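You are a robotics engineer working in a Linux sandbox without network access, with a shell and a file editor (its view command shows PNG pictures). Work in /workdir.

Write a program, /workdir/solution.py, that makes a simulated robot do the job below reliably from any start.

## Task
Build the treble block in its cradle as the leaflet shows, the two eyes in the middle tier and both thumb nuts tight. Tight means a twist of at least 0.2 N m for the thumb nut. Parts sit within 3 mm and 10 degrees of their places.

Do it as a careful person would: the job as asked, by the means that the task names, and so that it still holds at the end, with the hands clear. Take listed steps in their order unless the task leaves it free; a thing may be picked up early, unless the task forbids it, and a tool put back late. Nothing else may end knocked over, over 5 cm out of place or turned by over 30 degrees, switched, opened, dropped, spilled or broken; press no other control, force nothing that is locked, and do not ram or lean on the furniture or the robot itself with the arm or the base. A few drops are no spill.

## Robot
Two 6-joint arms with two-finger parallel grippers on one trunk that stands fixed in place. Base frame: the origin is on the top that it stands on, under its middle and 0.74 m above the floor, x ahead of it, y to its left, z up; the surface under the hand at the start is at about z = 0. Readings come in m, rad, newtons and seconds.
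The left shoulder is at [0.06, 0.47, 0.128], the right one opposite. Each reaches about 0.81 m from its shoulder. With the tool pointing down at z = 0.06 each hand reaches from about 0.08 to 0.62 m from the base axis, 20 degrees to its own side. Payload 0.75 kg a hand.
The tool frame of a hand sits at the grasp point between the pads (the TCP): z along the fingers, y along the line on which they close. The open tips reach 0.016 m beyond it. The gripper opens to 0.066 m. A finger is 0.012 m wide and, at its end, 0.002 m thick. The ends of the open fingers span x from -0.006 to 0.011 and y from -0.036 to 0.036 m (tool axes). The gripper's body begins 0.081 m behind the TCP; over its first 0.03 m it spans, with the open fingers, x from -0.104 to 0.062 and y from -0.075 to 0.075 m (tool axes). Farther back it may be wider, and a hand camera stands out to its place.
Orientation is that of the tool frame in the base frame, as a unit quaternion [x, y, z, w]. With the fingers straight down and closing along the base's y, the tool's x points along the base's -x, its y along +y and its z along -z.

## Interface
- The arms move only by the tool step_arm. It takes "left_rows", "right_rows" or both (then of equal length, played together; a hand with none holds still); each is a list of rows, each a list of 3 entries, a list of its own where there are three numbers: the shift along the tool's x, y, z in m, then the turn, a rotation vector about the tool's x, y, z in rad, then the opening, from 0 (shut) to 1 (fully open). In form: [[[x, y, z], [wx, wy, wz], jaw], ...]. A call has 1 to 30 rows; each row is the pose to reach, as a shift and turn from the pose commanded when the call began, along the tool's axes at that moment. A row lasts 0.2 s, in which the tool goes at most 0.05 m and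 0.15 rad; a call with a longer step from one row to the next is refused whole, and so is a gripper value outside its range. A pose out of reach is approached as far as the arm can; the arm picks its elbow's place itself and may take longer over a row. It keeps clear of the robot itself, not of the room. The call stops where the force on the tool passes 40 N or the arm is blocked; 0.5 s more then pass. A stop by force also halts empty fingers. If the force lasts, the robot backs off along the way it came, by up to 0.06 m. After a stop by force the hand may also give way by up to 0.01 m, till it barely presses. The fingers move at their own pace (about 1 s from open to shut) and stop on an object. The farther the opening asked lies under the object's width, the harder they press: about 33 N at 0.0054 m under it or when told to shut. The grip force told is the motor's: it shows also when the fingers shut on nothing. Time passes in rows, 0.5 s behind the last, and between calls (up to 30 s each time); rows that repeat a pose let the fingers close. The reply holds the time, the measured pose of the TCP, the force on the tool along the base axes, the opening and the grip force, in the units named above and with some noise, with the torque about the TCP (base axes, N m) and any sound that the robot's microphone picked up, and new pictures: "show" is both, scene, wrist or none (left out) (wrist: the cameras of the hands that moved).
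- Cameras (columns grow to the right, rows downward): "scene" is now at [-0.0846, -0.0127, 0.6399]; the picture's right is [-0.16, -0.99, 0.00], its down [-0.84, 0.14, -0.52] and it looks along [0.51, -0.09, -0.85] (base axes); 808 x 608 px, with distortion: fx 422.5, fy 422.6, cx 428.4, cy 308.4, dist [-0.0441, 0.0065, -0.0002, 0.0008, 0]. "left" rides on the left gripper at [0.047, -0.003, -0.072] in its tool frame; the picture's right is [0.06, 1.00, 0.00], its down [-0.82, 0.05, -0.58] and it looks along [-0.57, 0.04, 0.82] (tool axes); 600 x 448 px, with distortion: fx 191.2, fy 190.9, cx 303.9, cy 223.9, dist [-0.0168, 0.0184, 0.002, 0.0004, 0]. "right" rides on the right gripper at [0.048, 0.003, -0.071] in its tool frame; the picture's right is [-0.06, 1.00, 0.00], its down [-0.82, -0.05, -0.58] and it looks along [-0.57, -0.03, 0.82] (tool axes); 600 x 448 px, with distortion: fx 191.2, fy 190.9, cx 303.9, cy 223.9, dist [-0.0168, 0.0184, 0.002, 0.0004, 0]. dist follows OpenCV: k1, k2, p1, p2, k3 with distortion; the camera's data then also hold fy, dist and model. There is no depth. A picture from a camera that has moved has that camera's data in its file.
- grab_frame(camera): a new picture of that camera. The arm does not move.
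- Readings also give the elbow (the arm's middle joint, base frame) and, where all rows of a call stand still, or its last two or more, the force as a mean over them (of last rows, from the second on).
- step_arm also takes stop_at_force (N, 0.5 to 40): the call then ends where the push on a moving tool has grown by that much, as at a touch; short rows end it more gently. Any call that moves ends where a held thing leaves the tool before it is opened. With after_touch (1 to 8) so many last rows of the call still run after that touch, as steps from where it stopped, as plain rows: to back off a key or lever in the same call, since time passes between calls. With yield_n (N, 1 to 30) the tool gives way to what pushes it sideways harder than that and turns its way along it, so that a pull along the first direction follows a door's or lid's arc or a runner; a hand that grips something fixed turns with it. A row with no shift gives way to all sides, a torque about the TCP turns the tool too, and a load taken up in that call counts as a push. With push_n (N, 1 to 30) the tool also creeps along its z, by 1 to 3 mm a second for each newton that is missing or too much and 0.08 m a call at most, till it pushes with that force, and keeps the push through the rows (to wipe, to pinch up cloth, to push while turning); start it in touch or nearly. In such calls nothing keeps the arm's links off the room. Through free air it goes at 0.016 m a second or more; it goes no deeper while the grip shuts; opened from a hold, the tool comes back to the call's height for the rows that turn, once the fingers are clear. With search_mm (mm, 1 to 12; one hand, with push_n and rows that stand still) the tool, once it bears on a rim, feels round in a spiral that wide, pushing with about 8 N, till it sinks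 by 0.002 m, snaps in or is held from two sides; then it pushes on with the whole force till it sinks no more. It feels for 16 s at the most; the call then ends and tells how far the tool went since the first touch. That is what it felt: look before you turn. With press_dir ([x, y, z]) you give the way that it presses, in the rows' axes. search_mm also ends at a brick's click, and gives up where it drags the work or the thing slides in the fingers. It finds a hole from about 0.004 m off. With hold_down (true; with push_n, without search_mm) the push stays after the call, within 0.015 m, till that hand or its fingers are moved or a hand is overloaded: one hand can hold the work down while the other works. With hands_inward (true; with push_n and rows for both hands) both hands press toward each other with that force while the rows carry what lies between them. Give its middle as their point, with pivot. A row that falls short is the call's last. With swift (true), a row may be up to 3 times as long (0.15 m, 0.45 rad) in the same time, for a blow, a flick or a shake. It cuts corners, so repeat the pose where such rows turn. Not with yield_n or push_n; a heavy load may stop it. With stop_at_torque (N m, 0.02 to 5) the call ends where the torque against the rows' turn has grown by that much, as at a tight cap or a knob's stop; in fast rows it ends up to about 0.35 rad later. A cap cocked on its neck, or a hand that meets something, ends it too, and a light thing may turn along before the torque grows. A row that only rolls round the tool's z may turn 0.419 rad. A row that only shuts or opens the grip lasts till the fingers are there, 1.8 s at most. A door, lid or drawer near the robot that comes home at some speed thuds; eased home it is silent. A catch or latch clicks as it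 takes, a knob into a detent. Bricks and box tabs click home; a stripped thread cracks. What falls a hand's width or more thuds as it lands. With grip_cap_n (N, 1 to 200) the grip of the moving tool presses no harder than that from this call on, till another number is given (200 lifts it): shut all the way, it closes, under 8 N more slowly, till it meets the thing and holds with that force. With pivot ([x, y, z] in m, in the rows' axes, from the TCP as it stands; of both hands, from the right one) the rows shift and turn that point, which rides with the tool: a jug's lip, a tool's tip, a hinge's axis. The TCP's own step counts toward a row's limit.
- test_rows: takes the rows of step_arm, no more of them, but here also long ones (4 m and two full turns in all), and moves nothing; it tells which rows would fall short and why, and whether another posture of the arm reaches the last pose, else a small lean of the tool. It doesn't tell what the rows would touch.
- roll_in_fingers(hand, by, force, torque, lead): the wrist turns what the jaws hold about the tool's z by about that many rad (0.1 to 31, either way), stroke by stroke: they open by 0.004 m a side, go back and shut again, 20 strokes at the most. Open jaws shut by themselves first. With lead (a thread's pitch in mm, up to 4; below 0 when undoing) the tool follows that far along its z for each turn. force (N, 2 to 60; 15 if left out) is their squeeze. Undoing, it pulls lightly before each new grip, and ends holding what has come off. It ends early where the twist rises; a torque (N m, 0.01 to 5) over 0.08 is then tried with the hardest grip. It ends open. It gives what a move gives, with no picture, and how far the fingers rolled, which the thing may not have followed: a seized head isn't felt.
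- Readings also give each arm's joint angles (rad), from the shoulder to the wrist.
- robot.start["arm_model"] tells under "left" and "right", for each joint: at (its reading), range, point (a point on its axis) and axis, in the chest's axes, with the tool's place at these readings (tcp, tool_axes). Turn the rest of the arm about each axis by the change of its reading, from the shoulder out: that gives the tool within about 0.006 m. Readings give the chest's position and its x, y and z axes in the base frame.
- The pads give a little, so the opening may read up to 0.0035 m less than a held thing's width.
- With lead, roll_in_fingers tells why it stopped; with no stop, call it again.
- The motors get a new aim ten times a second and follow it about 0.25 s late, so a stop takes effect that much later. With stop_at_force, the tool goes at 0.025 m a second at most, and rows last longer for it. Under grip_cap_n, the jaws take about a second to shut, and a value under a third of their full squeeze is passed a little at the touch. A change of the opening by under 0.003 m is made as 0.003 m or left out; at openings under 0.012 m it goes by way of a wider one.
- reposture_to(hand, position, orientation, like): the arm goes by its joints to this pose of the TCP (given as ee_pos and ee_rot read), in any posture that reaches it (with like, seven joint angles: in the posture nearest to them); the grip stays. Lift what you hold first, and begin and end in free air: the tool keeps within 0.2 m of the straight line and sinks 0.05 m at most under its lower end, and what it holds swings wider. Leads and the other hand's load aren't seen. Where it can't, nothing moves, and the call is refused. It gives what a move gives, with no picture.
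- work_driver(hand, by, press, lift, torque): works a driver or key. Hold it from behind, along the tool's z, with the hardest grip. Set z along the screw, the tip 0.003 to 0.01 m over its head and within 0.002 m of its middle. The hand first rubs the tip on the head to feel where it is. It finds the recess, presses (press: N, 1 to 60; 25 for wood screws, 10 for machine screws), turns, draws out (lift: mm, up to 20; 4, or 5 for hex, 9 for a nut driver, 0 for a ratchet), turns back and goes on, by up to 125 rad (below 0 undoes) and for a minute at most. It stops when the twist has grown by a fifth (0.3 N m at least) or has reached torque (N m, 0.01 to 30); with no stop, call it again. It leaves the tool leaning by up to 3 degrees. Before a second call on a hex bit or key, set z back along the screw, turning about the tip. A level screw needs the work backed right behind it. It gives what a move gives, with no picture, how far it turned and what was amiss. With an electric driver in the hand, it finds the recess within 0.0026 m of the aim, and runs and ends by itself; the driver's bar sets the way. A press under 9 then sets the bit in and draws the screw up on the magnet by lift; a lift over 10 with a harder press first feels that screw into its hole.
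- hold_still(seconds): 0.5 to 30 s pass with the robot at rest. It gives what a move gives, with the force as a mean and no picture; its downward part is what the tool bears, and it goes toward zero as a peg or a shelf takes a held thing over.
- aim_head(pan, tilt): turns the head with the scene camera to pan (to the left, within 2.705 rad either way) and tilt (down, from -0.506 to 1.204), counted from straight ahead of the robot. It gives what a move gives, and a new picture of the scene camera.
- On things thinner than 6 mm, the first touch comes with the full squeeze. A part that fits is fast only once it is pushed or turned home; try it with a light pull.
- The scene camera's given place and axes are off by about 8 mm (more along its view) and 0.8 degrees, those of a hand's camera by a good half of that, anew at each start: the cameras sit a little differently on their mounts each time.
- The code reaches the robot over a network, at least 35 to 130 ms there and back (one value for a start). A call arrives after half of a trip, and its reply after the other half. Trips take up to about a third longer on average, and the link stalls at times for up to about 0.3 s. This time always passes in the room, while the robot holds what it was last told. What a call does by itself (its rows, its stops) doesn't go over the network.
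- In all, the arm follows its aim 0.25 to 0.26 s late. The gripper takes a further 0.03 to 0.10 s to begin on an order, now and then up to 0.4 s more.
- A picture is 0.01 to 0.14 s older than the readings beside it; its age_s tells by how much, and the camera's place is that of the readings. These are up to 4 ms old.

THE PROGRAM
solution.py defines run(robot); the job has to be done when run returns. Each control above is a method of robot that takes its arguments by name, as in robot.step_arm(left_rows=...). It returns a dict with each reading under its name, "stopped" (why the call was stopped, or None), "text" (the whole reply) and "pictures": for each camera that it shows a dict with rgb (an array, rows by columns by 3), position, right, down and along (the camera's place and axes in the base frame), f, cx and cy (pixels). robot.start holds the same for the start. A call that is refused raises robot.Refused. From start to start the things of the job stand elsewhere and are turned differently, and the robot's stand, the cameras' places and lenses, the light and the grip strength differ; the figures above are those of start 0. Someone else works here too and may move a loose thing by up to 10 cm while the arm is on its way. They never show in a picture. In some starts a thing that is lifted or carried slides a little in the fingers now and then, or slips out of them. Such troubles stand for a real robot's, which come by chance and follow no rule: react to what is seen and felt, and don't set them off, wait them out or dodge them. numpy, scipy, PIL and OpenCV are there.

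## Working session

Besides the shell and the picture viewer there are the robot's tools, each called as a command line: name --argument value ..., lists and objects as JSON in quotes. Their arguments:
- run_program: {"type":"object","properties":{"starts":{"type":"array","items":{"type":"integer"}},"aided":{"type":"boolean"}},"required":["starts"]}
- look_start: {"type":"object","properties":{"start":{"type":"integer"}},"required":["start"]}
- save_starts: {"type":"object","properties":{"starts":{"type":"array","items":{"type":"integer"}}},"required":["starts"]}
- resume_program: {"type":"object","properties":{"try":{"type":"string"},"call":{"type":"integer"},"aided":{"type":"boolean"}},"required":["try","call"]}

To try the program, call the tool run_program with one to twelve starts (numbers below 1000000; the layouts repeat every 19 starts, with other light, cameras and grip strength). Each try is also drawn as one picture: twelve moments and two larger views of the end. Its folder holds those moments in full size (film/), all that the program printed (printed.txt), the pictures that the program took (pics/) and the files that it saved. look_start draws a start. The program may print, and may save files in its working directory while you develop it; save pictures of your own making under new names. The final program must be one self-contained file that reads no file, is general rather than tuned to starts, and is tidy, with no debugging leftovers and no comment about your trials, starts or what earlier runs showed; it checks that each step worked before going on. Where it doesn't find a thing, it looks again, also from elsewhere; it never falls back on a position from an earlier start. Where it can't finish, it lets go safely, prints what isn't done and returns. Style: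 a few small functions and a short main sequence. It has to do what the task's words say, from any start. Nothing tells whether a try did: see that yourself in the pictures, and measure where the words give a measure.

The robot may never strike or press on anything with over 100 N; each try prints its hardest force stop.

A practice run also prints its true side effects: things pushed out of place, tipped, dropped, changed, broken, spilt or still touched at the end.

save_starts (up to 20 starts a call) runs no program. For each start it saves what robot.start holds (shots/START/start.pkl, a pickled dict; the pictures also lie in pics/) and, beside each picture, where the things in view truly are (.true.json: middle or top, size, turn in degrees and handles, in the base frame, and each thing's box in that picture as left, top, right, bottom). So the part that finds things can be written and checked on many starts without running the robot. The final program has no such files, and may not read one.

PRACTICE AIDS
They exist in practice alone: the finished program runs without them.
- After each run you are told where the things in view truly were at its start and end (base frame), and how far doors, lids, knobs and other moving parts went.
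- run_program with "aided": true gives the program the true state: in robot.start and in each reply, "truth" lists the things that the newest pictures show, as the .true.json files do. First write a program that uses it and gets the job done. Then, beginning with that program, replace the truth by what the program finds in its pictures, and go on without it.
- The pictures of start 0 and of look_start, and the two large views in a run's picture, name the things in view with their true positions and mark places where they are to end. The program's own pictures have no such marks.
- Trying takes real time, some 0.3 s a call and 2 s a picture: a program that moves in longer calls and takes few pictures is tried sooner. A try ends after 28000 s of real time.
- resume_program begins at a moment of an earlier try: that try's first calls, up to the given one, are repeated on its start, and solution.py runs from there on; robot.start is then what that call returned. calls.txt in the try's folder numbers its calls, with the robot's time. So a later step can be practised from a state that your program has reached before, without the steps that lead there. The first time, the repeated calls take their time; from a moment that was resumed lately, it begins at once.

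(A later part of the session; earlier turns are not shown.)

```bash
cd /workdir && cat s/a_geo.py s/b_shapes.py s/e_arm.py
```

```text
"""Builds the treble block in its cradle with two soft, roughly calibrated arms.

The head camera finds the parts. A sweep of the hand cameras then calibrates the arms, and every later
picture refines the arm, the parts and the grip in one filter. Lengths are in m; the shapes are in mm.
"""
import cv2
import numpy as np
from scipy.spatial.transform import Rotation

MM = 1e-3
UP = np.array([0, 0, 1.0])
SIDES = {"left": 1, "right": -1}


class Failure(Exception):
    """The job cannot be finished."""


class Trouble(Failure):
    """A step has not worked, but may be tried again."""


class Stopped(Trouble):
    """The robot has cut a move short."""


# ---------------------------------------------------------------- poses

def pose(R=np.eye(3), p=(0, 0, 0)):
    T = np.eye(4)
    T[:3, :3], T[:3, 3] = R, p
    return T


def turn(axis, angle):
    i, j = (axis + 1) % 3, (axis + 2) % 3
    R = np.eye(3)
    R[i, i] = R[j, j] = np.cos(angle)
    R[j, i] = np.sin(angle)
    R[i, j] = -R[j, i]
    return R


def flat(x=0, y=0, yaw=0, z=0):
    return pose(turn(2, yaw), (x, y, z))


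def shifted(T, by):
    return pose(T[:3, :3], T[:3, 3] + by)


def inv(T):
    return pose(T[:3, :3].T, -T[:3, :3].T @ T[:3, 3])


def apply(T, points):
    return points @ T[:3, :3].T + T[:3, 3]


def twist(x):
    return pose(Rotation.from_rotvec(x[3:]).as_matrix(), x[:3])


def untwist(T):
    return np.r_[T[:3, 3], Rotation.from_matrix(T[:3, :3]).as_rotvec()]


def adjoint(T):
    R = T[:3, :3]
    return np.block([[R, np.cross(T[:3, 3], R.T).T], [np.zeros((3, 3)), R]])


def yaw_of(T):
    return np.arctan2(T[1, 0], T[0, 0])


def upright(T, z=0):
    return flat(T[0, 3], T[1, 3], yaw_of(T), z)


def gap(A, B):
    return np.hypot(*(A[:2, 3] - B[:2, 3]))


# ---------------------------------------------------------------- arm kinematics

UPPER_ARM, FOREARM, HAND = np.array([0.05955, 0, 0.3]), 0.3, 0.1997
LOWEST = np.array([-2.9, -1.7, 0.34, -2.9, 0.25, -2.95])
HIGHEST = np.array([2.9, 1.15, 2.9, 2.9, 2.14, 2.95])
FLANGE = turn(1, np.pi / 2)
DOWN = np.diag([-1.0, 1, -1])


def shoulder(side):
    return np.array([0.06, 0.47 * SIDES[side], 0.128])


def chain(q, side):
    """The tool's pose, and the axis of each joint with a point on it."""
    R0 = turn(2, q[0])
    R1 = R0 @ turn(1, q[1])
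    R2 = R1 @ turn(1, q[2] - np.pi / 2)
    R3 = R2 @ turn(0, q[3])
    R5 = R3 @ turn(1, q[4]) @ turn(0, q[5])
    root = shoulder(side)
    elbow = root + R1 @ UPPER_ARM
    wrist = elbow + R2[:, 0] * FOREARM
    axes = np.array([UP, R0[:, 1], R0[:, 1], R2[:, 0], R3[:, 1], R5[:, 0]])
    return pose(R5 @ FLANGE, wrist + R5[:, 0] * HAND), axes, np.array([root, root, elbow, wrist, wrist, wrist])


def forward(q, side):
    return chain(q, side)[0]


def inverse(T, side):
    """Joint angles for a tool pose, elbow up. Out of reach, the arm comes out fully stretched."""
    wrist = T[:3, 3] - T[:3, 2] * HAND - shoulder(side)
    upper, kink = np.linalg.norm(UPPER_ARM), np.arctan2(UPPER_ARM[0], UPPER_ARM[2])
    bend = np.arccos(np.clip((wrist @ wrist - upper ** 2 - FOREARM ** 2) / (2 * upper * FOREARM), -1, 1))
    q0 = np.arctan2(wrist[1], wrist[0])
    q1 = np.arctan2(np.hypot(*wrist[:2]), wrist[2]) - kink
    q1 -= np.arctan2(FOREARM * np.sin(bend), upper + FOREARM * np.cos(bend))
    M = (turn(2, q0) @ turn(1, q1 + bend + kink - np.pi / 2)).T @ T[:3, :3] @ FLANGE.T
    return np.array([q0, q1, bend + kink, np.arctan2(M[1, 0], -M[2, 0]),
                     np.arccos(np.clip(M[0, 0], -1, 1)), np.arctan2(M[0, 1], M[0, 2])])


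def room_to_limits(q):
    return min((q - LOWEST).min(), (HIGHEST - q).min())


def weight_torques(q, side):
    """What the arm's own weight asks of each joint, N m."""
    T, axes, at = chain(q, side)
    links = ((1, 0.8, 0.25 * at[1] + 0.75 * at[2]), (2, 0.33, 0.65 * at[2] + 0.35 * at[3]),
             (3, 0.41, 0.16 * at[2] + 0.84 * at[3]), (5, 0.715, apply(T, np.array([-0.008, 0, -0.1]))))
    torques = np.zeros(6)
    for joint, mass, middle in links:
        arm = middle - at[:joint + 1]
        torques[:joint + 1] += 9.81 * mass * (arm[:, 0] * axes[:joint + 1, 1] - arm[:, 1] * axes[:joint + 1, 0])
    return torques


# ---------------------------------------------------------------- shapes

def oval(a, b, power=2.0, x=0, y=0, span=np.pi, n=48):
    angle = np.linspace(-span, span, n, endpoint=span < np.pi)
    c, s = np.cos(angle), np.sin(angle)
    r = (abs(c) ** power + abs(s) ** power) ** (-1 / power)
    return np.c_[x + a * r * c, y + b * r * s]


def circle(r, x=0, y=0):
    return oval(r, r, 2, x, y)


def box(a, b, x=0):
    return np.array([[x + a, b], [x - a, b], [x - a, -b], [x + a, -b]], float)


def oval_end(a, b, power, cut):
    return oval(a, b, power, span=np.arctan2((1 - (cut / a) ** power) ** (1 / power), cut / a), n=33)


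class Prism:
    """An outline with holes, drawn up from z0 to z1, with points and tangents along its rims."""

    def __init__(self, loops, z0, z1, top, side=None, walls=None, foot=True):
        self.loops = [np.array(loop) * MM for loop in loops]
        self.z0, self.z1, self.top, self.side, self.walls = z0 * MM, z1 * MM, top, side, walls
        self.middle = (self.loops[0].min(0) + self.loops[0].max(0)) / 2
        self.radius = np.linalg.norm(self.loops[0] - self.middle, axis=1).max()
        rims = [self.rim(loop, self.z1) for loop in self.loops]
        self.rims = np.vstack(rims + [self.rim(self.loops[0], self.z0 + 0.7 * MM)] * foot)
        self.corner = self.middle - self.radius - 0.3 * MM
        solid = np.zeros((int(2 * self.radius / 1e-4) + 8,) * 2, np.uint8)
        cv2.fillPoly(solid, [np.round((loop - self.corner) / 1e-4).astype(np.int32) for loop in self.loops], 1)
        self.solid = cv2.erode(solid, np.ones((5, 5))) > 0

    @staticmethod
    def rim(loop, z):
        step = np.roll(loop, -1, 0) - loop
        length = np.linalg.norm(step, axis=1)
        run = np.r_[0, np.cumsum(length)]
        n = int(run[-1] / (1.5 * MM))
        at = (np.arange(n) + 0.5) * run[-1] / n
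        i = np.searchsorted(run, at) - 1
        along = step[i] / length[i, None]
        return np.c_[loop[i] + (at - run[i])[:, None] * along, np.full(n, z), along, np.zeros(n)]

    def edges(self, eye):
        """Rows of point and tangent, with the upright edges as they show from the eye."""
        if not self.walls:
            return self.rims
        corners = self.loops[0]
        if self.walls == "round":
            d = eye[:2] - self.middle
            angle = np.arctan2(d[1], d[0]) + np.array([1, -1]) * np.arccos(min(1, self.radius / np.hypot(*d)))
            corners = self.middle + self.radius * np.c_[np.cos(angle), np.sin(angle)]
        z = np.arange(self.z0 + MM, self.z1, 1.5 * MM)
        lines = np.c_[np.repeat(corners, len(z), 0), np.tile(z, len(corners)), np.tile(UP, (len(z) * len(corners), 1))]
        return np.vstack([self.rims, lines])

    def hides(self, points, eye):
        """Whether the prism lies between each point and the eye."""
        ray, off = eye - points + 1e-9, points[:, :2] - self.middle
        through = (np.array([[self.z0 + 1e-4], [self.z1 - 1e-4]]) - points[:, 2]) / ray[:, 2]
        square = (ray[:, :2] ** 2).sum(1)
        nearest = -(off * ray[:, :2]).sum(1) / square
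        half = np.sqrt(np.maximum(nearest ** 2 - ((off ** 2).sum(1) - self.radius ** 2) / square, 0))
        enter = np.maximum(np.maximum(through.min(0), nearest - half), 0)
        leave = np.minimum(np.minimum(through.max(0), nearest + half), 1)
        hidden = leave > enter
        t = enter[hidden, None] + (leave - enter)[hidden, None] * np.linspace(0.04, 0.96, 9)
        cell = (points[hidden, None, :2] + t[..., None] * ray[hidden, None, :2] - self.corner) / 1e-4 + 0.5
        hidden[hidden] = self.solid[cell[..., 1].astype(int), cell[..., 0].astype(int)].any(1)
        return hidden


BOLT = 46
BOARD, CHEEK_TOP, POST_TOP, STUD_TOP = 12 * MM, 12 * MM, 96 * MM, 109 * MM


def make_shapes():
    plate = oval(63, 29, 2.78, n=96)
    holes = [box(5, 5, BOLT), box(5, 5, -BOLT), circle(6.5)]
    spacer = [oval_end(63, 29, 2.78, 35) - [BOLT, 0], box(5, 5)]
    jaw = np.vstack([oval_end(63.8, 29.8, 2.78, 30), [[30, 36], [80, 36], [80, -36], [30, -36]]])

    def eye(inner, outer):
        x = outer + 14.4
        return [Prism([circle(outer, x), circle(inner, x)], 3.8, 12.6, "steel"),
                Prism([circle(outer - 2, x), circle(inner + 2, x)], 12.6, 14.7, "steel", foot=False),
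                Prism(spacer, 0, 16.3, "steel", "mirror")]

    return {
        "cradle": [Prism([box(90, 55)], 0, 11.5, "board", "board")]
        + [Prism([jaw * s], 12, 18, "blue") for s in (1, -1)]
        + [Prism([circle(3.7, x, y)], 12, 12.3, None, foot=False) for x in (75.1, -75.1) for y in (44.1, -44.1)],
        "bolted cheek": [Prism([plate], 0, 11.1, "oak", "oak"), Prism([circle(6)], 12, 94.4, "post", "post", "round")]
        + [Prism([box(4.5, 4.5, x)], 12, 94, "post", "post", "flat") for x in (BOLT, -BOLT)]
        + [Prism([circle(3, x)], 94, 106.8, None, None, "round", False) for x in (BOLT, -BOLT)],
        "partition": [Prism([plate] + holes, 0, 9.3, "oak", "oak")],
        "strapped cheek": [Prism([plate], 0, 9.9, "oak", "oak"),
                           Prism([oval(55.5, 10.6, 7.5, n=96)] + holes, 10, 13.9, "steel", foot=False)],
        "wooden spacer": [Prism(spacer, 0, 16.3, "red", "red")],
        "small eye": eye(6.5, 14), "large eye": eye(13, 21),
        "bush": [Prism([circle(9.7), circle(6.8)], 0, 16, "brass", "brass", "round")],
        "sheave": [Prism([circle(25.85), circle(10.75)], 0, 15.5, "dark", "dark")],
        "nut": [Prism([circle(12.4), circle(3.6)], 3, 13, "brass", "brass", "round")],
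    }


SHAPES = make_shapes()
LOOKS_ALIKE = {"cradle": 2, "bolted cheek": 2, "partition": 2, "strapped cheek": 2, "wooden spacer": 1,
               "small eye": 1, "large eye": 1, "bush": 24, "sheave": 24, "nut": 24}  # times in a full turn
FINGER = ((16, -3.5, 8.5, 2), (0, -8, 13, 8), (-20, -14, 19, 17), (-40, -21, 26, 23), (-55, -26, 30, 24),
          (-81, -19, 24, 24))  # sections: z, x from, x to, thickness
HAND_BOXES = (((-19, -75, -108), (25, 75, -81)), ((24, -10, -90), (65, 10, -67)), ((-50, -22, -140), (25, 22, -85)),
              ((-104, -26, -140), (-50, 26, -92)), ((-30, -30, -230), (30, 30, -140)))


def hand_cloud():
    """Points on the fingers when shut, the way each moves as they open, and points on the rest of the hand."""
    sections, fingers, body = np.array(FINGER[::-1], float), [], []
    for z in np.r_[16:-20:-3, -20:-82:-5]:
        x0, x1, thick = (np.interp(z, sections[:, 0], sections[:, k]) for k in (1, 2, 3))
        ring = box((x1 - x0) / 2, thick / 2, (x0 + x1) / 2) + [0, thick / 2]
        for a, b in zip(ring, np.roll(ring, 1, 0)):
            fingers += [[*p, z] for p in np.linspace(a, b, int(np.hypot(*(b - a)) / 5) + 1, endpoint=False)]
    for (low, high), step in zip(HAND_BOXES, (5, 5, 8, 8, 15)):
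        grid = np.stack(np.meshgrid(*[np.linspace(a, b, (b - a) // step + 2) for a, b in zip(low, high)]), -1)
        body.append(grid[(np.isclose(grid, low) | np.isclose(grid, high)).any(-1)])
    fingers, body = np.array(fingers), np.vstack(body)
    points = np.vstack([fingers, fingers * [1, -1, 1], body]) * MM
    return points, np.outer(np.repeat([0.5, -0.5, 0], [len(fingers), len(fingers), len(body)]), [0, 1, 0])


HAND_POINTS, HAND_SPREAD = hand_cloud()


# ---------------------------------------------------------------- the arms

OPENING = 66 * MM
EASE_IN = np.array([1, 0.6, 0.35, 0.2, 0.1, 0.05, 0.02, 0, 0])


class Arm:
    """One arm. q is in the robot's readings; tool poses are true ones, through the calibration."""

    def __init__(self, robot, side):
        self.robot, self.side = robot, side
        self.signs = np.array([-1, 1, 1, -1, 1, -1]) if side == "left" else np.ones(6)
        self.offsets = Error(np.array([25, 25, 25, 45, 45, 45]) * 1e-3)
        self.flex = Error(np.array([0, 1.5, 2, 10, 10, 0]) * 1e-3)
        self.base = Error(spread(2, 3))
        self.local = Error(spread(0.5, 2.5))
        self.camera = Camera(side, self)
        self.errors = [self.offsets, self.flex, self.base, self.local, self.camera.error]
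        self.jaw, self.load, self.pictured = OPENING, None, np.eye(4)
        self.way, self.trim = np.zeros(6), np.zeros((2, 6))
        self.read(robot.start)
        self.take_aim()

    def read(self, reply):
        """The angles read coarsely; the places of the tool and the elbow sharpen them."""
        q = np.delete(reply[self.side + "_joint angles"], 2) * self.signs
        T, axes, at = chain(q, self.side)
        slope = np.vstack([np.cross(axes, T[:3, 3] - at).T, np.cross(axes, at[2] - at).T * [1, 1, 0, 0, 0, 0]])
        miss = np.r_[reply[self.side + "_ee_pos"] - T[:3, 3], reply[self.side + "_elbow"] - at[2]]
        self.set_joints(q + np.linalg.solve(slope.T @ slope + 0.02 * np.eye(6), slope.T @ miss))
        self.width, self.reply = reply[self.side + "_gripper_width"], reply

    def set_joints(self, q):
        self.q, self.torques = q, weight_torques(q, self.side)

    def take_aim(self):
        """Rows count from the commanded pose, so make that a known one."""
        self.goal = self.q.copy()
        self.command = self.aim_for(self.q, np.zeros(6))
        T = forward(self.command, self.side)
        try:
            self.read(self.robot.reposture_to(hand=self.side, position=T[:3, 3].tolist(),
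                                              orientation=Rotation.from_matrix(T[:3, :3]).as_quat().tolist()))
        except self.robot.Refused as why:
            print("refused", why)  #DBG
            self.command = self.q.copy()

    def true_joints(self, q=None):
        torques = self.torques if q is None else weight_torques(q, self.side)
        return (self.q if q is None else q) + self.offsets.value + self.flex.value * torques

    def tool(self, q=None):
        return twist(self.base.value) @ forward(self.true_joints(q), self.side) @ twist(self.local.value)

    def joints_for(self, T):
        q = inverse(inv(twist(self.base.value)) @ T @ inv(twist(self.local.value)), self.side) - self.offsets.value
        return q - self.flex.value * weight_torques(q, self.side)

    def links(self):
        T, axes, at = chain(self.true_joints(), self.side)
        gear, base = np.vstack([np.cross(at, axes).T, axes.T]), twist(self.base.value)
        return [(self.offsets, base, gear), (self.flex, base, gear * self.torques), (self.base, base, np.eye(6)),
                (self.local, self.tool(), np.eye(6))]

    def aim_for(self, q, way):
        """The command that brings the joints to q against their weight and their friction."""
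        torques = weight_torques(q, self.side)
        sag = torques * [0, 3.1, 1.8, 17, 7, 0] + [0, 3.7, 0, 0, 1.5, 0]
        friction = np.array([2.7, 9.5 + 1.45 * abs(torques[1]), 8, 2.5, 4, 4])
        return q + (way * friction - sag) * 1e-3 + (self.trim[0] * (1 - way) + self.trim[1] * (1 + way)) / 2

    def play(self, commands, show=False):
        """Sends joint commands as rows."""
        steps = [self.command]
        for q in commands:
            move = untwist(inv(forward(steps[-1], self.side)) @ forward(q, self.side))
            n = int(max(np.linalg.norm(move[:3]) / 0.046, np.linalg.norm(move[3:]) / 0.14)) + 1
            steps += list(np.linspace(steps[-1], q, n + 1)[1:])
        for first in range(1, len(steps), 30):
            back, part = inv(forward(self.command, self.side)), steps[first:first + 30]
            self.send([untwist(back @ forward(q, self.side)) for q in part], part[-1], show and first + 30 >= len(steps))

    def send(self, moves, command, show, **options):
        """One call of the robot. Raises Stopped if the arm is stopped or falls short."""
        options[self.side + "_rows"] = [[m[:3].tolist(), m[3:].tolist(), self.jaw / OPENING] for m in moves]
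        self.read(self.robot.step_arm(**options, show="wrist" if show else "none"))
        self.command = command
        if self.reply["stopped"] or "short by" in self.reply["text"]:
            why = self.reply["stopped"] or "out of reach"
            print("  STOP", why, [l for l in self.reply["text"].split("\n") if "short by" in l], self.reply[self.side + "_wrist_torque"], self.width)  #DBG
            self.take_aim()
            raise Stopped(f"the {self.side} arm was held up: {why}")

    def follow(self, path, show=False, learn=0.0):
        """Goes through these joint angles, a row to each."""
        commands, turning_point = [], self.goal.copy()
        for q in path:
            moving = abs(q - turning_point) > 1e-3
            way = np.where(moving, np.sign(q - turning_point), self.way)
            if way[1] != self.way[1]:
                commands.append(self.aim_for(self.goal, way))
            turning_point = np.where(moving | (way * (q - turning_point) > 0), q, turning_point)
            self.way, self.goal = way, q
            commands.append(self.aim_for(q, way))
        self.play(commands, show)
        self.trim[(self.way > 0).astype(int), range(6)] += learn * np.clip(self.goal - self.q, -0.01, 0.01)

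    def line(self, T, show=False, step=8 * MM):
        """Goes straight to T, slowing down at the end."""
        start = self.tool(self.goal)
        move = untwist(inv(start) @ T)
        n = int(np.linalg.norm(move[:3]) / step) + 2
        shares = np.r_[np.arange(1, n) / n, 1 - 0.4 / n, 1, 1]
        self.follow([self.joints_for(start @ twist(move * share)) for share in shares], show)

    def come_down(self, T, height, show=False, learn=0.5):
        """Comes down on T from above and a little aside, which leaves every joint's friction on a known side."""
        aside = np.cross(UP, T[:3, 3] - shoulder(self.side)) * 0.2 * height
        above = np.array([self.joints_for(shifted(T, UP * height * share + aside * share ** 2)) for share in EASE_IN])
        above[:, 1] = np.minimum(above[:, 1], above[-1, 1] - height * EASE_IN)
        self.follow([*np.linspace(self.goal, above[0], 4)[1:], *above], show, learn)

    def settle(self):
        """Brings back the joints that have crept past their goal."""
        self.way = np.where(self.way * (self.q - self.goal) > 0.005, -self.way, self.way)
        self.follow([self.goal] * 3)

    def wiggle(self, radius, show=False):
        """Circles round the goal with the waist and the wrist alone, which leaves the push as it is."""
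        angle = np.linspace(0, 6 * np.pi, 25)
        swing = np.zeros((len(angle), 6))
        swing[:, [0, 4, 5]] = np.c_[np.cos(angle) / 0.45, np.sin(angle) / HAND, np.sin(1.5 * angle) / 0.08]
        self.follow([*(self.goal + swing * radius * np.sin(angle / 6)[:, None]), self.goal, self.goal], show)

    def roll(self, angle, step, show=False, **options):
        """Waits for the fingers, then turns the last joint alone to this angle, by rows of one step."""
        by = angle - self.command[5]
        turns = [*np.linspace(0, by, int(abs(by) / step) + 2), by]
        self.way[5], self.goal = np.sign(by), np.r_[self.goal[:5], angle]
        self.send(np.outer(turns, np.eye(6)[5]), np.r_[self.command[:5], angle], show, **options)

    def sink(self, depth):
        """Waits for the fingers, then goes down by the shoulder alone."""
        self.goal, self.way[1] = self.goal + np.eye(6)[1] * depth / gap(self.tool(), pose(p=shoulder(self.side))), 1
        self.play([self.command, self.aim_for(self.goal, self.way)])

    def set_jaw(self, width, show=False):
        self.jaw = float(np.clip(width, 0, OPENING))
        self.play([self.command] * 3, show)

    def cloud(self):
        """Points on the hand and on what it holds, in the tool's frame."""
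        points = HAND_POINTS + HAND_SPREAD * max(self.width, self.jaw)
        if self.load is None:
            return points
        return np.vstack([points] + [apply(self.load.T, prism.rims[:, :3]) for prism in SHAPES[self.load.kind]])

    def travel(self, q, relief, show=False):
        """Goes to the joint angles q on an arch that clears the relief."""
        n = int(max(abs(q - self.goal) @ [0.6, 0.6, 0.4, 0.2, 0.2, 0] / 0.03, abs(q - self.goal).max() / 0.1)) + 2
        path, cloud = np.linspace(self.goal, q, n + 1), self.cloud()[::3]
        lift = np.zeros(n + 1)
        for k in range(n + 1):
            while lift[k] < 0.3 and not relief.passes(apply(self.tool(self.raised(path[k], lift[k])), cloud)):
                lift[k] += 0.008
        lift = np.minimum(np.maximum.accumulate(lift), np.maximum.accumulate(lift[::-1])[::-1])
        lift = np.max([lift, np.r_[lift[1:], 0], np.r_[0, lift[:-1]]], 0)
        lift = np.max([height - 0.02 * abs(np.arange(n + 1) - k) for k, height in enumerate(lift)], 0)
        rise = [self.raised(self.goal, h) for h in np.arange(0.02, lift[0], 0.02)]
        sink = [self.raised(q, h) for h in np.arange(0.02, lift[-1], 0.02)[::-1]]
        self.follow([*rise, *map(self.raised, path, lift), *sink, q, q, q], show)

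    def raised(self, q, lift):
        """The joint angles for the same pose higher up, drawn in where that is out of reach."""
        T = shifted(forward(q, self.side), UP * lift)
        wrist = T[:3, 3] - T[:3, 2] * HAND - shoulder(self.side)
        reach = max(0.598, np.linalg.norm(wrist - UP * lift))
        inward = min(0, np.sqrt(max(reach ** 2 - wrist[2] ** 2, 0.01)) / np.hypot(*wrist[:2]) - 1)
        higher = inverse(shifted(T, wrist * [inward, inward, 0]), self.side)
        higher[5] += np.round((q[5] - higher[5]) / (2 * np.pi)) * 2 * np.pi
        return np.clip(higher, np.minimum(LOWEST, q), np.maximum(HIGHEST, q))
```

```bash
cd /workdir && cat s/c_view.py s/d_belief.py
```

```text
# ---------------------------------------------------------------- pictures

class View:
    """A picture with its lens; free marks what the robot does not hide."""

    def __init__(self, picture):
        self.rgb = picture["rgb"].astype(np.float32)
        self.focal, self.centre = np.array([picture["f"], picture["fy"]]), np.array([picture["cx"], picture["cy"]])
        self.lens = picture["dist"]
        axes = np.c_[picture["right"], picture["down"], picture["along"]]
        self.told = pose(Rotation.from_matrix(axes).as_matrix(), picture["position"])
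        self.free = np.ones(self.rgb.shape[:2], np.uint8)
        self.grain = None

    def pixels(self, points):
        x, y = (np.clip(points[..., k] / np.maximum(points[..., 2], 1e-4), -2.5, 2.5) for k in (0, 1))
        k1, k2, p1, p2, k3 = self.lens
        r = x * x + y * y
        bulge = 1 + r * (k1 + r * (k2 + r * k3))
        bent = [x * bulge + 2 * p1 * x * y + p2 * (r + 2 * x * x), y * bulge + p1 * (r + 2 * y * y) + 2 * p2 * x * y]
        return np.stack(bent, -1) * self.focal + self.centre

    def shows(self, points):
        uv = self.pixels(points)
        inside = (points[..., 2] > 0.02) & ((uv > 3) & (uv < np.array(self.free.shape[::-1]) - 4)).all(-1)
        inside[inside] = self.free[uv[inside][:, 1].astype(int), uv[inside][:, 0].astype(int)] > 0
        return inside

    def cover(self, points, margin):
        """Marks the hull of these points as hidden."""
        hull = cv2.convexHull(self.pixels(points).astype(np.int32))
        cv2.fillConvexPoly(self.free, hull, 0)
        cv2.polylines(self.free, [hull], True, 0, 2 * margin)

    def across(self, points, tangents):
        """For edge points: pixel, normal, and how the pixel moves along the normal as the point moves."""
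        uv = self.pixels(points)
        slope = np.stack([self.pixels(points + 1e-5 * e) - uv for e in np.eye(3)], -1) / 1e-5
        along = np.einsum("nij,nj->ni", slope, tangents) + 1e-9
        normal = along[:, ::-1] * [-1, 1] / np.linalg.norm(along, axis=1)[:, None]
        return uv, normal, np.einsum("ni,nij->nj", normal, slope), np.linalg.norm(along, axis=1) * 1.5 * MM

    def nearest_edge(self, uv, normal, reach):
        """How far along each normal the picture has an edge, and how clear that is."""
        steps = np.arange(-reach - 1, reach + 1.01, 0.5)
        line, aside = uv[:, None] + steps[:, None] * normal[:, None], (normal[:, ::-1] * [1, -1])[:, None]
        profile = sum(cv2.remap(self.rgb, (line + k * aside).astype(np.float32), None, cv2.INTER_CUBIC,
                                borderMode=cv2.BORDER_REPLICATE) for k in (-0.8, 0, 0.8)) / 3
        rise = np.linalg.norm(profile[:, 2:] - profile[:, :-2], axis=2)
        steps, mid = steps[2:-2], rise[:, 1:-1]
        score = ((mid >= rise[:, :-2]) & (mid > rise[:, 2:])) * mid / (mid + 25) * np.exp(-0.85 * (steps / reach) ** 2)
        rows, best = np.arange(len(uv)), score.argmax(1)
        a, b, c = (rise[rows, best + k] for k in range(3))
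        found = score[rows, best] > 0
        return steps[best] + found * 0.25 * (a - c) / np.minimum(a - 2 * b + c, -1e-6), found * b * b / (b * b + 225)

    def best_shift(self, uv, normal, reach):
        """The shift of these edge points that lays them best on edges of their own direction, and its score."""
        if self.grain is None:
            soft = cv2.GaussianBlur(self.rgb, (0, 0), 0.8)
            gx, gy = cv2.Sobel(soft, -1, 1, 0) / 8, cv2.Sobel(soft, -1, 0, 1) / 8
            grain = np.dstack([(gx * gx - gy * gy).sum(2), 2 * (gx * gy).sum(2)])
            grain *= (self.free / ((gx * gx + gy * gy).sum(2) + 64))[..., None]
            self.grain = cv2.GaussianBlur(grain, (0, 0), 0.8)
        some = np.linspace(0, len(uv) - 1, min(200, len(uv))).astype(int)
        shifts = np.mgrid[-reach:reach + 1, -reach:reach + 1].reshape(2, -1).T
        grain = cv2.remap(self.grain, (uv[some] + shifts[:, None]).astype(np.float32), None, cv2.INTER_LINEAR)
        nx, ny = normal[some].T
        score = (grain[..., 0] * (nx * nx - ny * ny) + grain[..., 1] * 2 * nx * ny).mean(1)
        return shifts[score.argmax()], score.max()


def visible_edges(view, kind, T, others=()):
    """The edges of a thing at T in the camera's frame that neither it nor the others (kind, pose) hide."""
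    eye = inv(T)[:3, 3]
    edges = np.vstack([prism.edges(eye) for prism in SHAPES[kind]])
    edges = edges[view.shows(apply(T, edges[:, :3]))]
    for other, at in [(kind, T), *others]:
        back = inv(at)
        for prism in SHAPES[other]:
            edges = edges[~prism.hides(apply(back @ T, edges[:, :3]), back[:3, 3])]
    return edges


def edge_evidence(view, edges, T, reach):
    """Normal equations for a small motion of the thing in its own frame, and the share of edges that fit."""
    uv, normal, slope, length = view.across(apply(T, edges[:, :3]), edges[:, 3:] @ T[:3, :3].T)
    miss, clear = view.nearest_edge(uv, normal, reach)
    slope = slope @ T[:3, :3]
    rows = np.c_[slope, np.cross(edges[:, :3], slope)]
    weight = clear * np.minimum(1, length / 2) / (1 + (miss * 3 / reach) ** 2)
    return rows.T @ (rows * weight[:, None]), rows.T @ (weight * miss), np.mean((abs(miss) < 0.8) & (clear > 0.15))


def fit_on_table(view, camera, kind, T):
    """Slides and turns a thing on the table till its edges fit. Returns its pose and the share that fit."""
    share, free = 0, [0, 1, 5]
    for reach in (4, 3, 2, 2):
        edges = visible_edges(view, kind, inv(camera) @ T)
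        if len(edges) < 20:
            return T, 0
        H, g, share = edge_evidence(view, edges, inv(camera) @ T, reach)
        stiff = np.diag([1e4, 1e4, 1e2 if LOOKS_ALIKE[kind] < 3 else 1e9])
        T = T @ flat(*np.linalg.solve(H[np.ix_(free, free)] + stiff, g[free]))
    return T, share


def spot_evidence(view, T, point, uv, sigma):
    """Normal equations for a point of the thing that shows at pixel uv."""
    at = apply(T, point)
    slope = np.stack([view.pixels(at + 1e-5 * e) - view.pixels(at) for e in T[:3, :3].T], -1) / 1e-5
    rows = np.c_[slope, np.cross(point, slope)] / sigma
    return rows.T @ rows, rows.T @ (uv - view.pixels(at)) / sigma


# ---------------------------------------------------------------- finding things by colour and outline

CELL = 1.5 * MM
TABLE = np.array([[0.0, -0.76], [0.8, 0.76]])
SIGHT_LEVEL = 8 * MM
# Mean and spread of log red/green, log blue/green and log brightness, each counted from the table's.
MATERIALS = {"table": ((0.01, 0, -0.05), (0.05, 0.035, 0.2)), "oak": ((0.5, -0.41, -0.15), (0.07, 0.09, 0.28)),
             "board": ((0.38, -0.19, 0), (0.05, 0.05, 0.2)), "blue": ((0.15, 0.14, -0.2), (0.05, 0.05, 0.25)),
             "red": ((0.57, -0.14, -0.5), (0.13, 0.08, 0.38)), "dark": ((0.29, 0.015, -0.78), (0.07, 0.04, 0.28)),
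             "steel": ((0.25, 0.025, -0.05), (0.06, 0.045, 0.32)), "mirror": ((0.06, 0.02, -0.5), (0.09, 0.04, 0.22)),
             "brass": ((0.4, -0.42, -0.66), (0.12, 0.15, 0.33)), "post": ((0.17, -0.06, -0.56), (0.11, 0.07, 0.2))}


class TableMap:
    """A picture redrawn as if from straight above, with how well each cell suits each material (-1 to 1)."""

    def __init__(self, view, camera, bounds=TABLE):
        self.eye = camera[:3, 3]
        x, y = np.meshgrid(*[np.arange(a, b, CELL) for a, b in TABLE.T])
        points = apply(inv(camera), np.dstack([x, y, np.full(x.shape, SIGHT_LEVEL)]))
        near = np.hypot(x - self.eye[0], y - self.eye[1]) < 1.7 * self.eye[2]
        self.seen = near & (x < bounds[1, 0]) & (y > bounds[0, 1]) & (y < bounds[1, 1])
        self.seen &= (np.hypot(x - 0.06, abs(y) - 0.47) > 0.1) & (np.hypot(x, y) > 0.06)
        self.seen[self.seen] = view.shows(points[self.seen])
        uv = np.zeros((*x.shape, 2), np.float32)
        uv[self.seen] = view.pixels(points[self.seen])
        log = np.log(cv2.remap(view.rgb, uv, None, cv2.INTER_LINEAR) + 8)
        bare = self.seen & (log[..., 1] - log[..., 0] > 0.12)
        log -= np.median(log[bare], 0) if bare.any() else 0
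        self.colour = np.dstack([log[..., 0] - log[..., 1], log[..., 2] - log[..., 1], log.mean(2)])
        colours = self.colour[self.seen]
        far = {name: (((colours - mean) / spread) ** 2).sum(1) for name, (mean, spread) in MATERIALS.items()}
        least = np.minimum(np.min(list(far.values()), 0), 12)
        self.suits = {name: np.zeros(x.shape, np.float32) for name in far}
        for name in far:
            self.suits[name][self.seen] = 2 * np.exp((least - far[name]) / 6) - 1
        self.suits["post"] = np.max([self.suits["post"], self.suits["steel"], np.minimum(self.suits["oak"], 0)], 0)
        self.stuff = self.seen & (self.suits["table"] < 0)

    def furniture(self):
        """The table's bounds, and the corners of the leaflet, which leans back from a notch in the bare top."""
        bare = cv2.erode((self.suits["table"] > 0.5).astype(np.uint8), np.ones((5, 5)))
        _, labels, stats, _ = cv2.connectedComponentsWithStats(bare)
        bare = labels == 1 + stats[1:, cv2.CC_STAT_AREA].argmax()
        bounds = TABLE[0] + np.percentile(np.argwhere(bare)[:, ::-1], [0.2, 99.8], axis=0) * CELL
        y = TABLE[0, 1] + np.arange(len(bare)) * CELL
        far = TABLE[0, 0] + (bare * np.arange(bare.shape[1])).max(1) * CELL
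        notch = (far < bounds[1, 0] - 0.1) & (abs(y - bounds[:, 1].mean()) < 0.36)
        if notch.sum() * CELL < 0.3:
            raise Trouble("the leaflet is not in sight")
        foot = np.median(far[notch]) + 0.008
        return bounds, np.array([[foot + back, side, z] for back, z in ((0, 0), (0.155, 0.26))
                                 for side in np.percentile(y[notch & (far < foot + 0.02)], [0.5, 99.5])])

    def cells(self, points):
        """Where points in the room show on the map."""
        drop = (self.eye[2] - SIGHT_LEVEL) / np.maximum(self.eye[2] - points[:, 2:], 0.02)
        return (self.eye[:2] + (points[:, :2] - self.eye[:2]) * drop - TABLE[0]) / CELL

    def stencil(self, kind, T):
        """A mask for each material of the thing, the cell of their corner, and the whole outline."""
        def cells(loop, z):
            return self.cells(apply(T, np.c_[loop, np.full(len(loop), z)]))
        faces = []
        for prism in SHAPES[kind]:
            top = [cells(loop, prism.z1) for loop in prism.loops]
            if prism.side:
                both = np.vstack([top[0], cells(prism.loops[0], prism.z0)]).astype(np.float32)
                faces.append((prism.side, cv2.convexHull(both)[:, 0]))
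            faces += [(prism.top, top[0])] + [(None, hole) for hole in top[1:]]
        corner = np.floor(np.vstack([face for _, face in faces]).min(0)).astype(int)
        size = np.ceil(np.vstack([face for _, face in faces]).max(0)).astype(int) - corner + 1
        names, label = [None, *MATERIALS], np.full(size[::-1], -1, np.int16)
        for name, face in faces:
            face = [np.round((face - corner) * 16).astype(np.int32)]
            cv2.fillPoly(label, face, names.index(name), shift=4)
            cv2.polylines(label, face, True, 0, shift=4)
        used = {name for name, _ in faces if name}
        return {name: (label == names.index(name)).astype(np.float32) for name in used}, corner, label >= 0

    @staticmethod
    def window(image, corner, shape):
        rows, columns = (np.arange(corner[1 - k], corner[1 - k] + shape[k]) for k in (0, 1))
        return image.take(rows, 0, mode="clip").take(columns, 1, mode="clip")

    def match(self, kind, T, reach):
        """The best place for a thing within reach cells of T: summed score, mean score and pose."""
        masks, corner, outline = self.stencil(kind, T)
        shape = np.array(outline.shape) + 2 * reach[::-1]
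        score = sum(cv2.matchTemplate(self.window(self.suits[name], corner - reach, shape), mask, cv2.TM_CCORR)
                    for name, mask in masks.items())
        _, best, _, at = cv2.minMaxLoc(score)
        return best, best / sum(mask.sum() for mask in masks.values()), shifted(T, np.r_[(at - reach) * CELL, 0])

    def best_fit(self, kind, middle, reach):
        alike = LOOKS_ALIKE[kind]
        yaws = np.arange(0, 2 * np.pi / alike, np.radians(15))
        best = max((self.match(kind, flat(*middle, yaw), reach) for yaw in yaws), key=lambda fit: fit[0])
        for step in np.radians([6, 3]):
            turns = (-step, 0, step) if alike < 3 else (0,)
            best = max((self.match(kind, best[2] @ flat(yaw=t), np.array([4, 4])) for t in turns), key=lambda f: f[0])
        return best

    def strike(self, kind, T):
        """Takes a thing off the map. Returns the share of bare table in what shows around it."""
        _, corner, outline = self.stencil(kind, T)
        wide, snug = (cv2.dilate(np.pad(outline, 6).astype(np.uint8), np.ones((n, n))) > 0 for n in (13, 3))
        ring = self.window(self.suits["table"], corner - 6, wide.shape)[wide & ~snug]
        rows, columns = np.nonzero(snug)
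        cells = (np.clip(rows + corner[1] - 6, 0, len(self.seen) - 1),
                 np.clip(columns + corner[0] - 6, 0, self.seen.shape[1] - 1))
        self.stuff[cells] = False
        for name in MATERIALS:
            self.suits[name][cells] = 0 if name == "table" else -0.3
        return (ring > 0).sum() / max(1, (ring != 0).sum())

    def things(self, kinds):
        """Kind, pose and score of whatever lies on the table and has not been struck off."""
        found = []
        solid = cv2.morphologyEx(self.stuff.astype(np.uint8), cv2.MORPH_OPEN, np.ones((3, 3)))
        count, labels = cv2.connectedComponents(cv2.dilate(solid, np.ones((3, 3))))
        for patch in (labels == n for n in range(1, count)):
            while True:
                fits = []
                for kind in kinds:
                    main = max(SHAPES[kind], key=lambda prism: prism.radius)
                    cells = np.argwhere(patch & (self.suits[main.top] > 0.3))[:, ::-1]
                    if len(cells) > 0.25 * cv2.contourArea((main.loops[0] / CELL).astype(np.float32)):
                        middle = TABLE[0] + (cells.min(0) + cells.max(0)) / 2 * CELL
                        fits.append((*self.best_fit(kind, middle, np.ptp(cells, axis=0) // 2 + 8), kind))
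                fits = [fit for fit in fits if fit[1] > 0.42]
                if not fits:
                    break
                _, score, T, kind = max(fits, key=lambda fit: fit[0] * fit[1] ** 0.5)
                if self.strike(kind, T) > 0.3:
                    found.append((kind, T, score))
        return found


# ---------------------------------------------------------------- what is known, and how well

def spread(shift, angle):
    """Standard deviations of a pose from mm and mrad, each one number or three."""
    return np.r_[np.broadcast_to(shift, 3), np.broadcast_to(angle, 3)] * 1e-3


LYING = spread((15, 15, 0.05), (0.3, 0.3, 200))


class Belief:
    """A Kalman filter over poses and joint errors, six numbers to each unknown."""

    def __init__(self):
        self.unknowns, self.P = [], np.zeros((0, 0))

    def slot(self, unknown):
        k = 6 * self.unknowns.index(unknown)
        return slice(k, k + 6)

    def doubt(self, unknown, sigma, keep=0.0):
        """Adds doubt about an unknown; keep is the share that stays of what was known."""
        if unknown not in self.unknowns:
            self.unknowns.append(unknown)
            self.P = np.pad(self.P, (0, 6))
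        k = self.slot(unknown)
        self.P[k] *= keep
        self.P[:, k] *= keep
        self.P[k, k] += np.diag(sigma ** 2) if sigma.ndim == 1 else sigma @ sigma.T

    def slopes(self, links, thing):
        """How the thing moves before the camera, in its own frame, as each unknown changes."""
        J = np.zeros((6, len(self.P)))
        back = inv(thing.place())
        for unknown, frame, gear in links:
            J[:, self.slot(unknown)] -= adjoint(back @ frame) @ gear
        for unknown, frame, gear in thing.links():
            J[:, self.slot(unknown)] += adjoint(back @ frame) @ gear
        return J

    def attach(self, thing, arm):
        """From now on the thing's pose counts from this arm's tool."""
        F = np.eye(len(self.P))
        F[self.slot(thing)] = self.slopes(arm.links(), thing)
        self.P = F @ self.P @ F.T
        thing.T, thing.holder, arm.load = inv(arm.tool()) @ thing.T, arm, thing

    def update(self, camera, evidence, rounds):
        """Takes in evidence(round), a list of (thing, H, g), anew in each round as the unknowns move."""
        moved = np.zeros(len(self.P))
        floor = np.diag(spread(0.1, 2) ** 2)
        for step in rounds:
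            H, g, links = np.zeros_like(self.P), np.zeros(len(self.P)), camera.links()
            for thing, H1, g1 in evidence(step):
                J = self.slopes(links, thing)
                capped = J.T @ np.linalg.inv(np.eye(6) + H1 @ floor)
                H, g = H + capped @ H1 @ J, g + capped @ g1
            blend = np.eye(len(H)) + self.P @ H
            change = np.linalg.solve(blend, self.P @ g - moved)
            moved += change
            for unknown, part in zip(self.unknowns, change.reshape(-1, 6)):
                unknown.change(part)
        self.P = np.linalg.solve(blend, self.P)
        self.P = (self.P + self.P.T) / 2


class Error:
    """Six numbers by which a model is off."""

    def __init__(self, sigma):
        self.sigma, self.value = sigma, np.zeros(6)

    def change(self, by):
        self.value = self.value + by


class Thing:
    """A part. Its pose T counts from the base, or from the tool while an arm holds it."""

    def __init__(self, kind, T):
        self.kind, self.T, self.holder, self.built, self.share = kind, T, None, False, 1.0

    def change(self, by):
        self.T = self.T @ twist(by * [1, 1, 1, 1, 1, LOOKS_ALIKE[self.kind] < 3])

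    def place(self):
        return self.holder.tool() @ self.T if self.holder else self.T

    def links(self):
        return (self.holder.links() if self.holder else []) + [(self, self.place(), np.eye(6))]


class Camera:
    """A camera on an arm, or on the head, with the error of its mount."""

    def __init__(self, name, arm=None):
        self.name, self.arm, self.mount = name, arm, None
        self.error = Error(spread(6, 10) if arm is None else spread(4, 6))

    def place(self):
        return (self.arm.tool() if self.arm else np.eye(4)) @ self.mount @ twist(self.error.value)

    def links(self):
        return (self.arm.links() if self.arm else []) + [(self.error, self.place(), np.eye(6))]

    def view(self, reply):
        view = View(reply["pictures"][self.name])
        if self.arm is None:
            self.mount = view.told
        elif self.mount is None:
            self.mount = inv(forward(self.arm.q, self.name)) @ view.told
        return view
```

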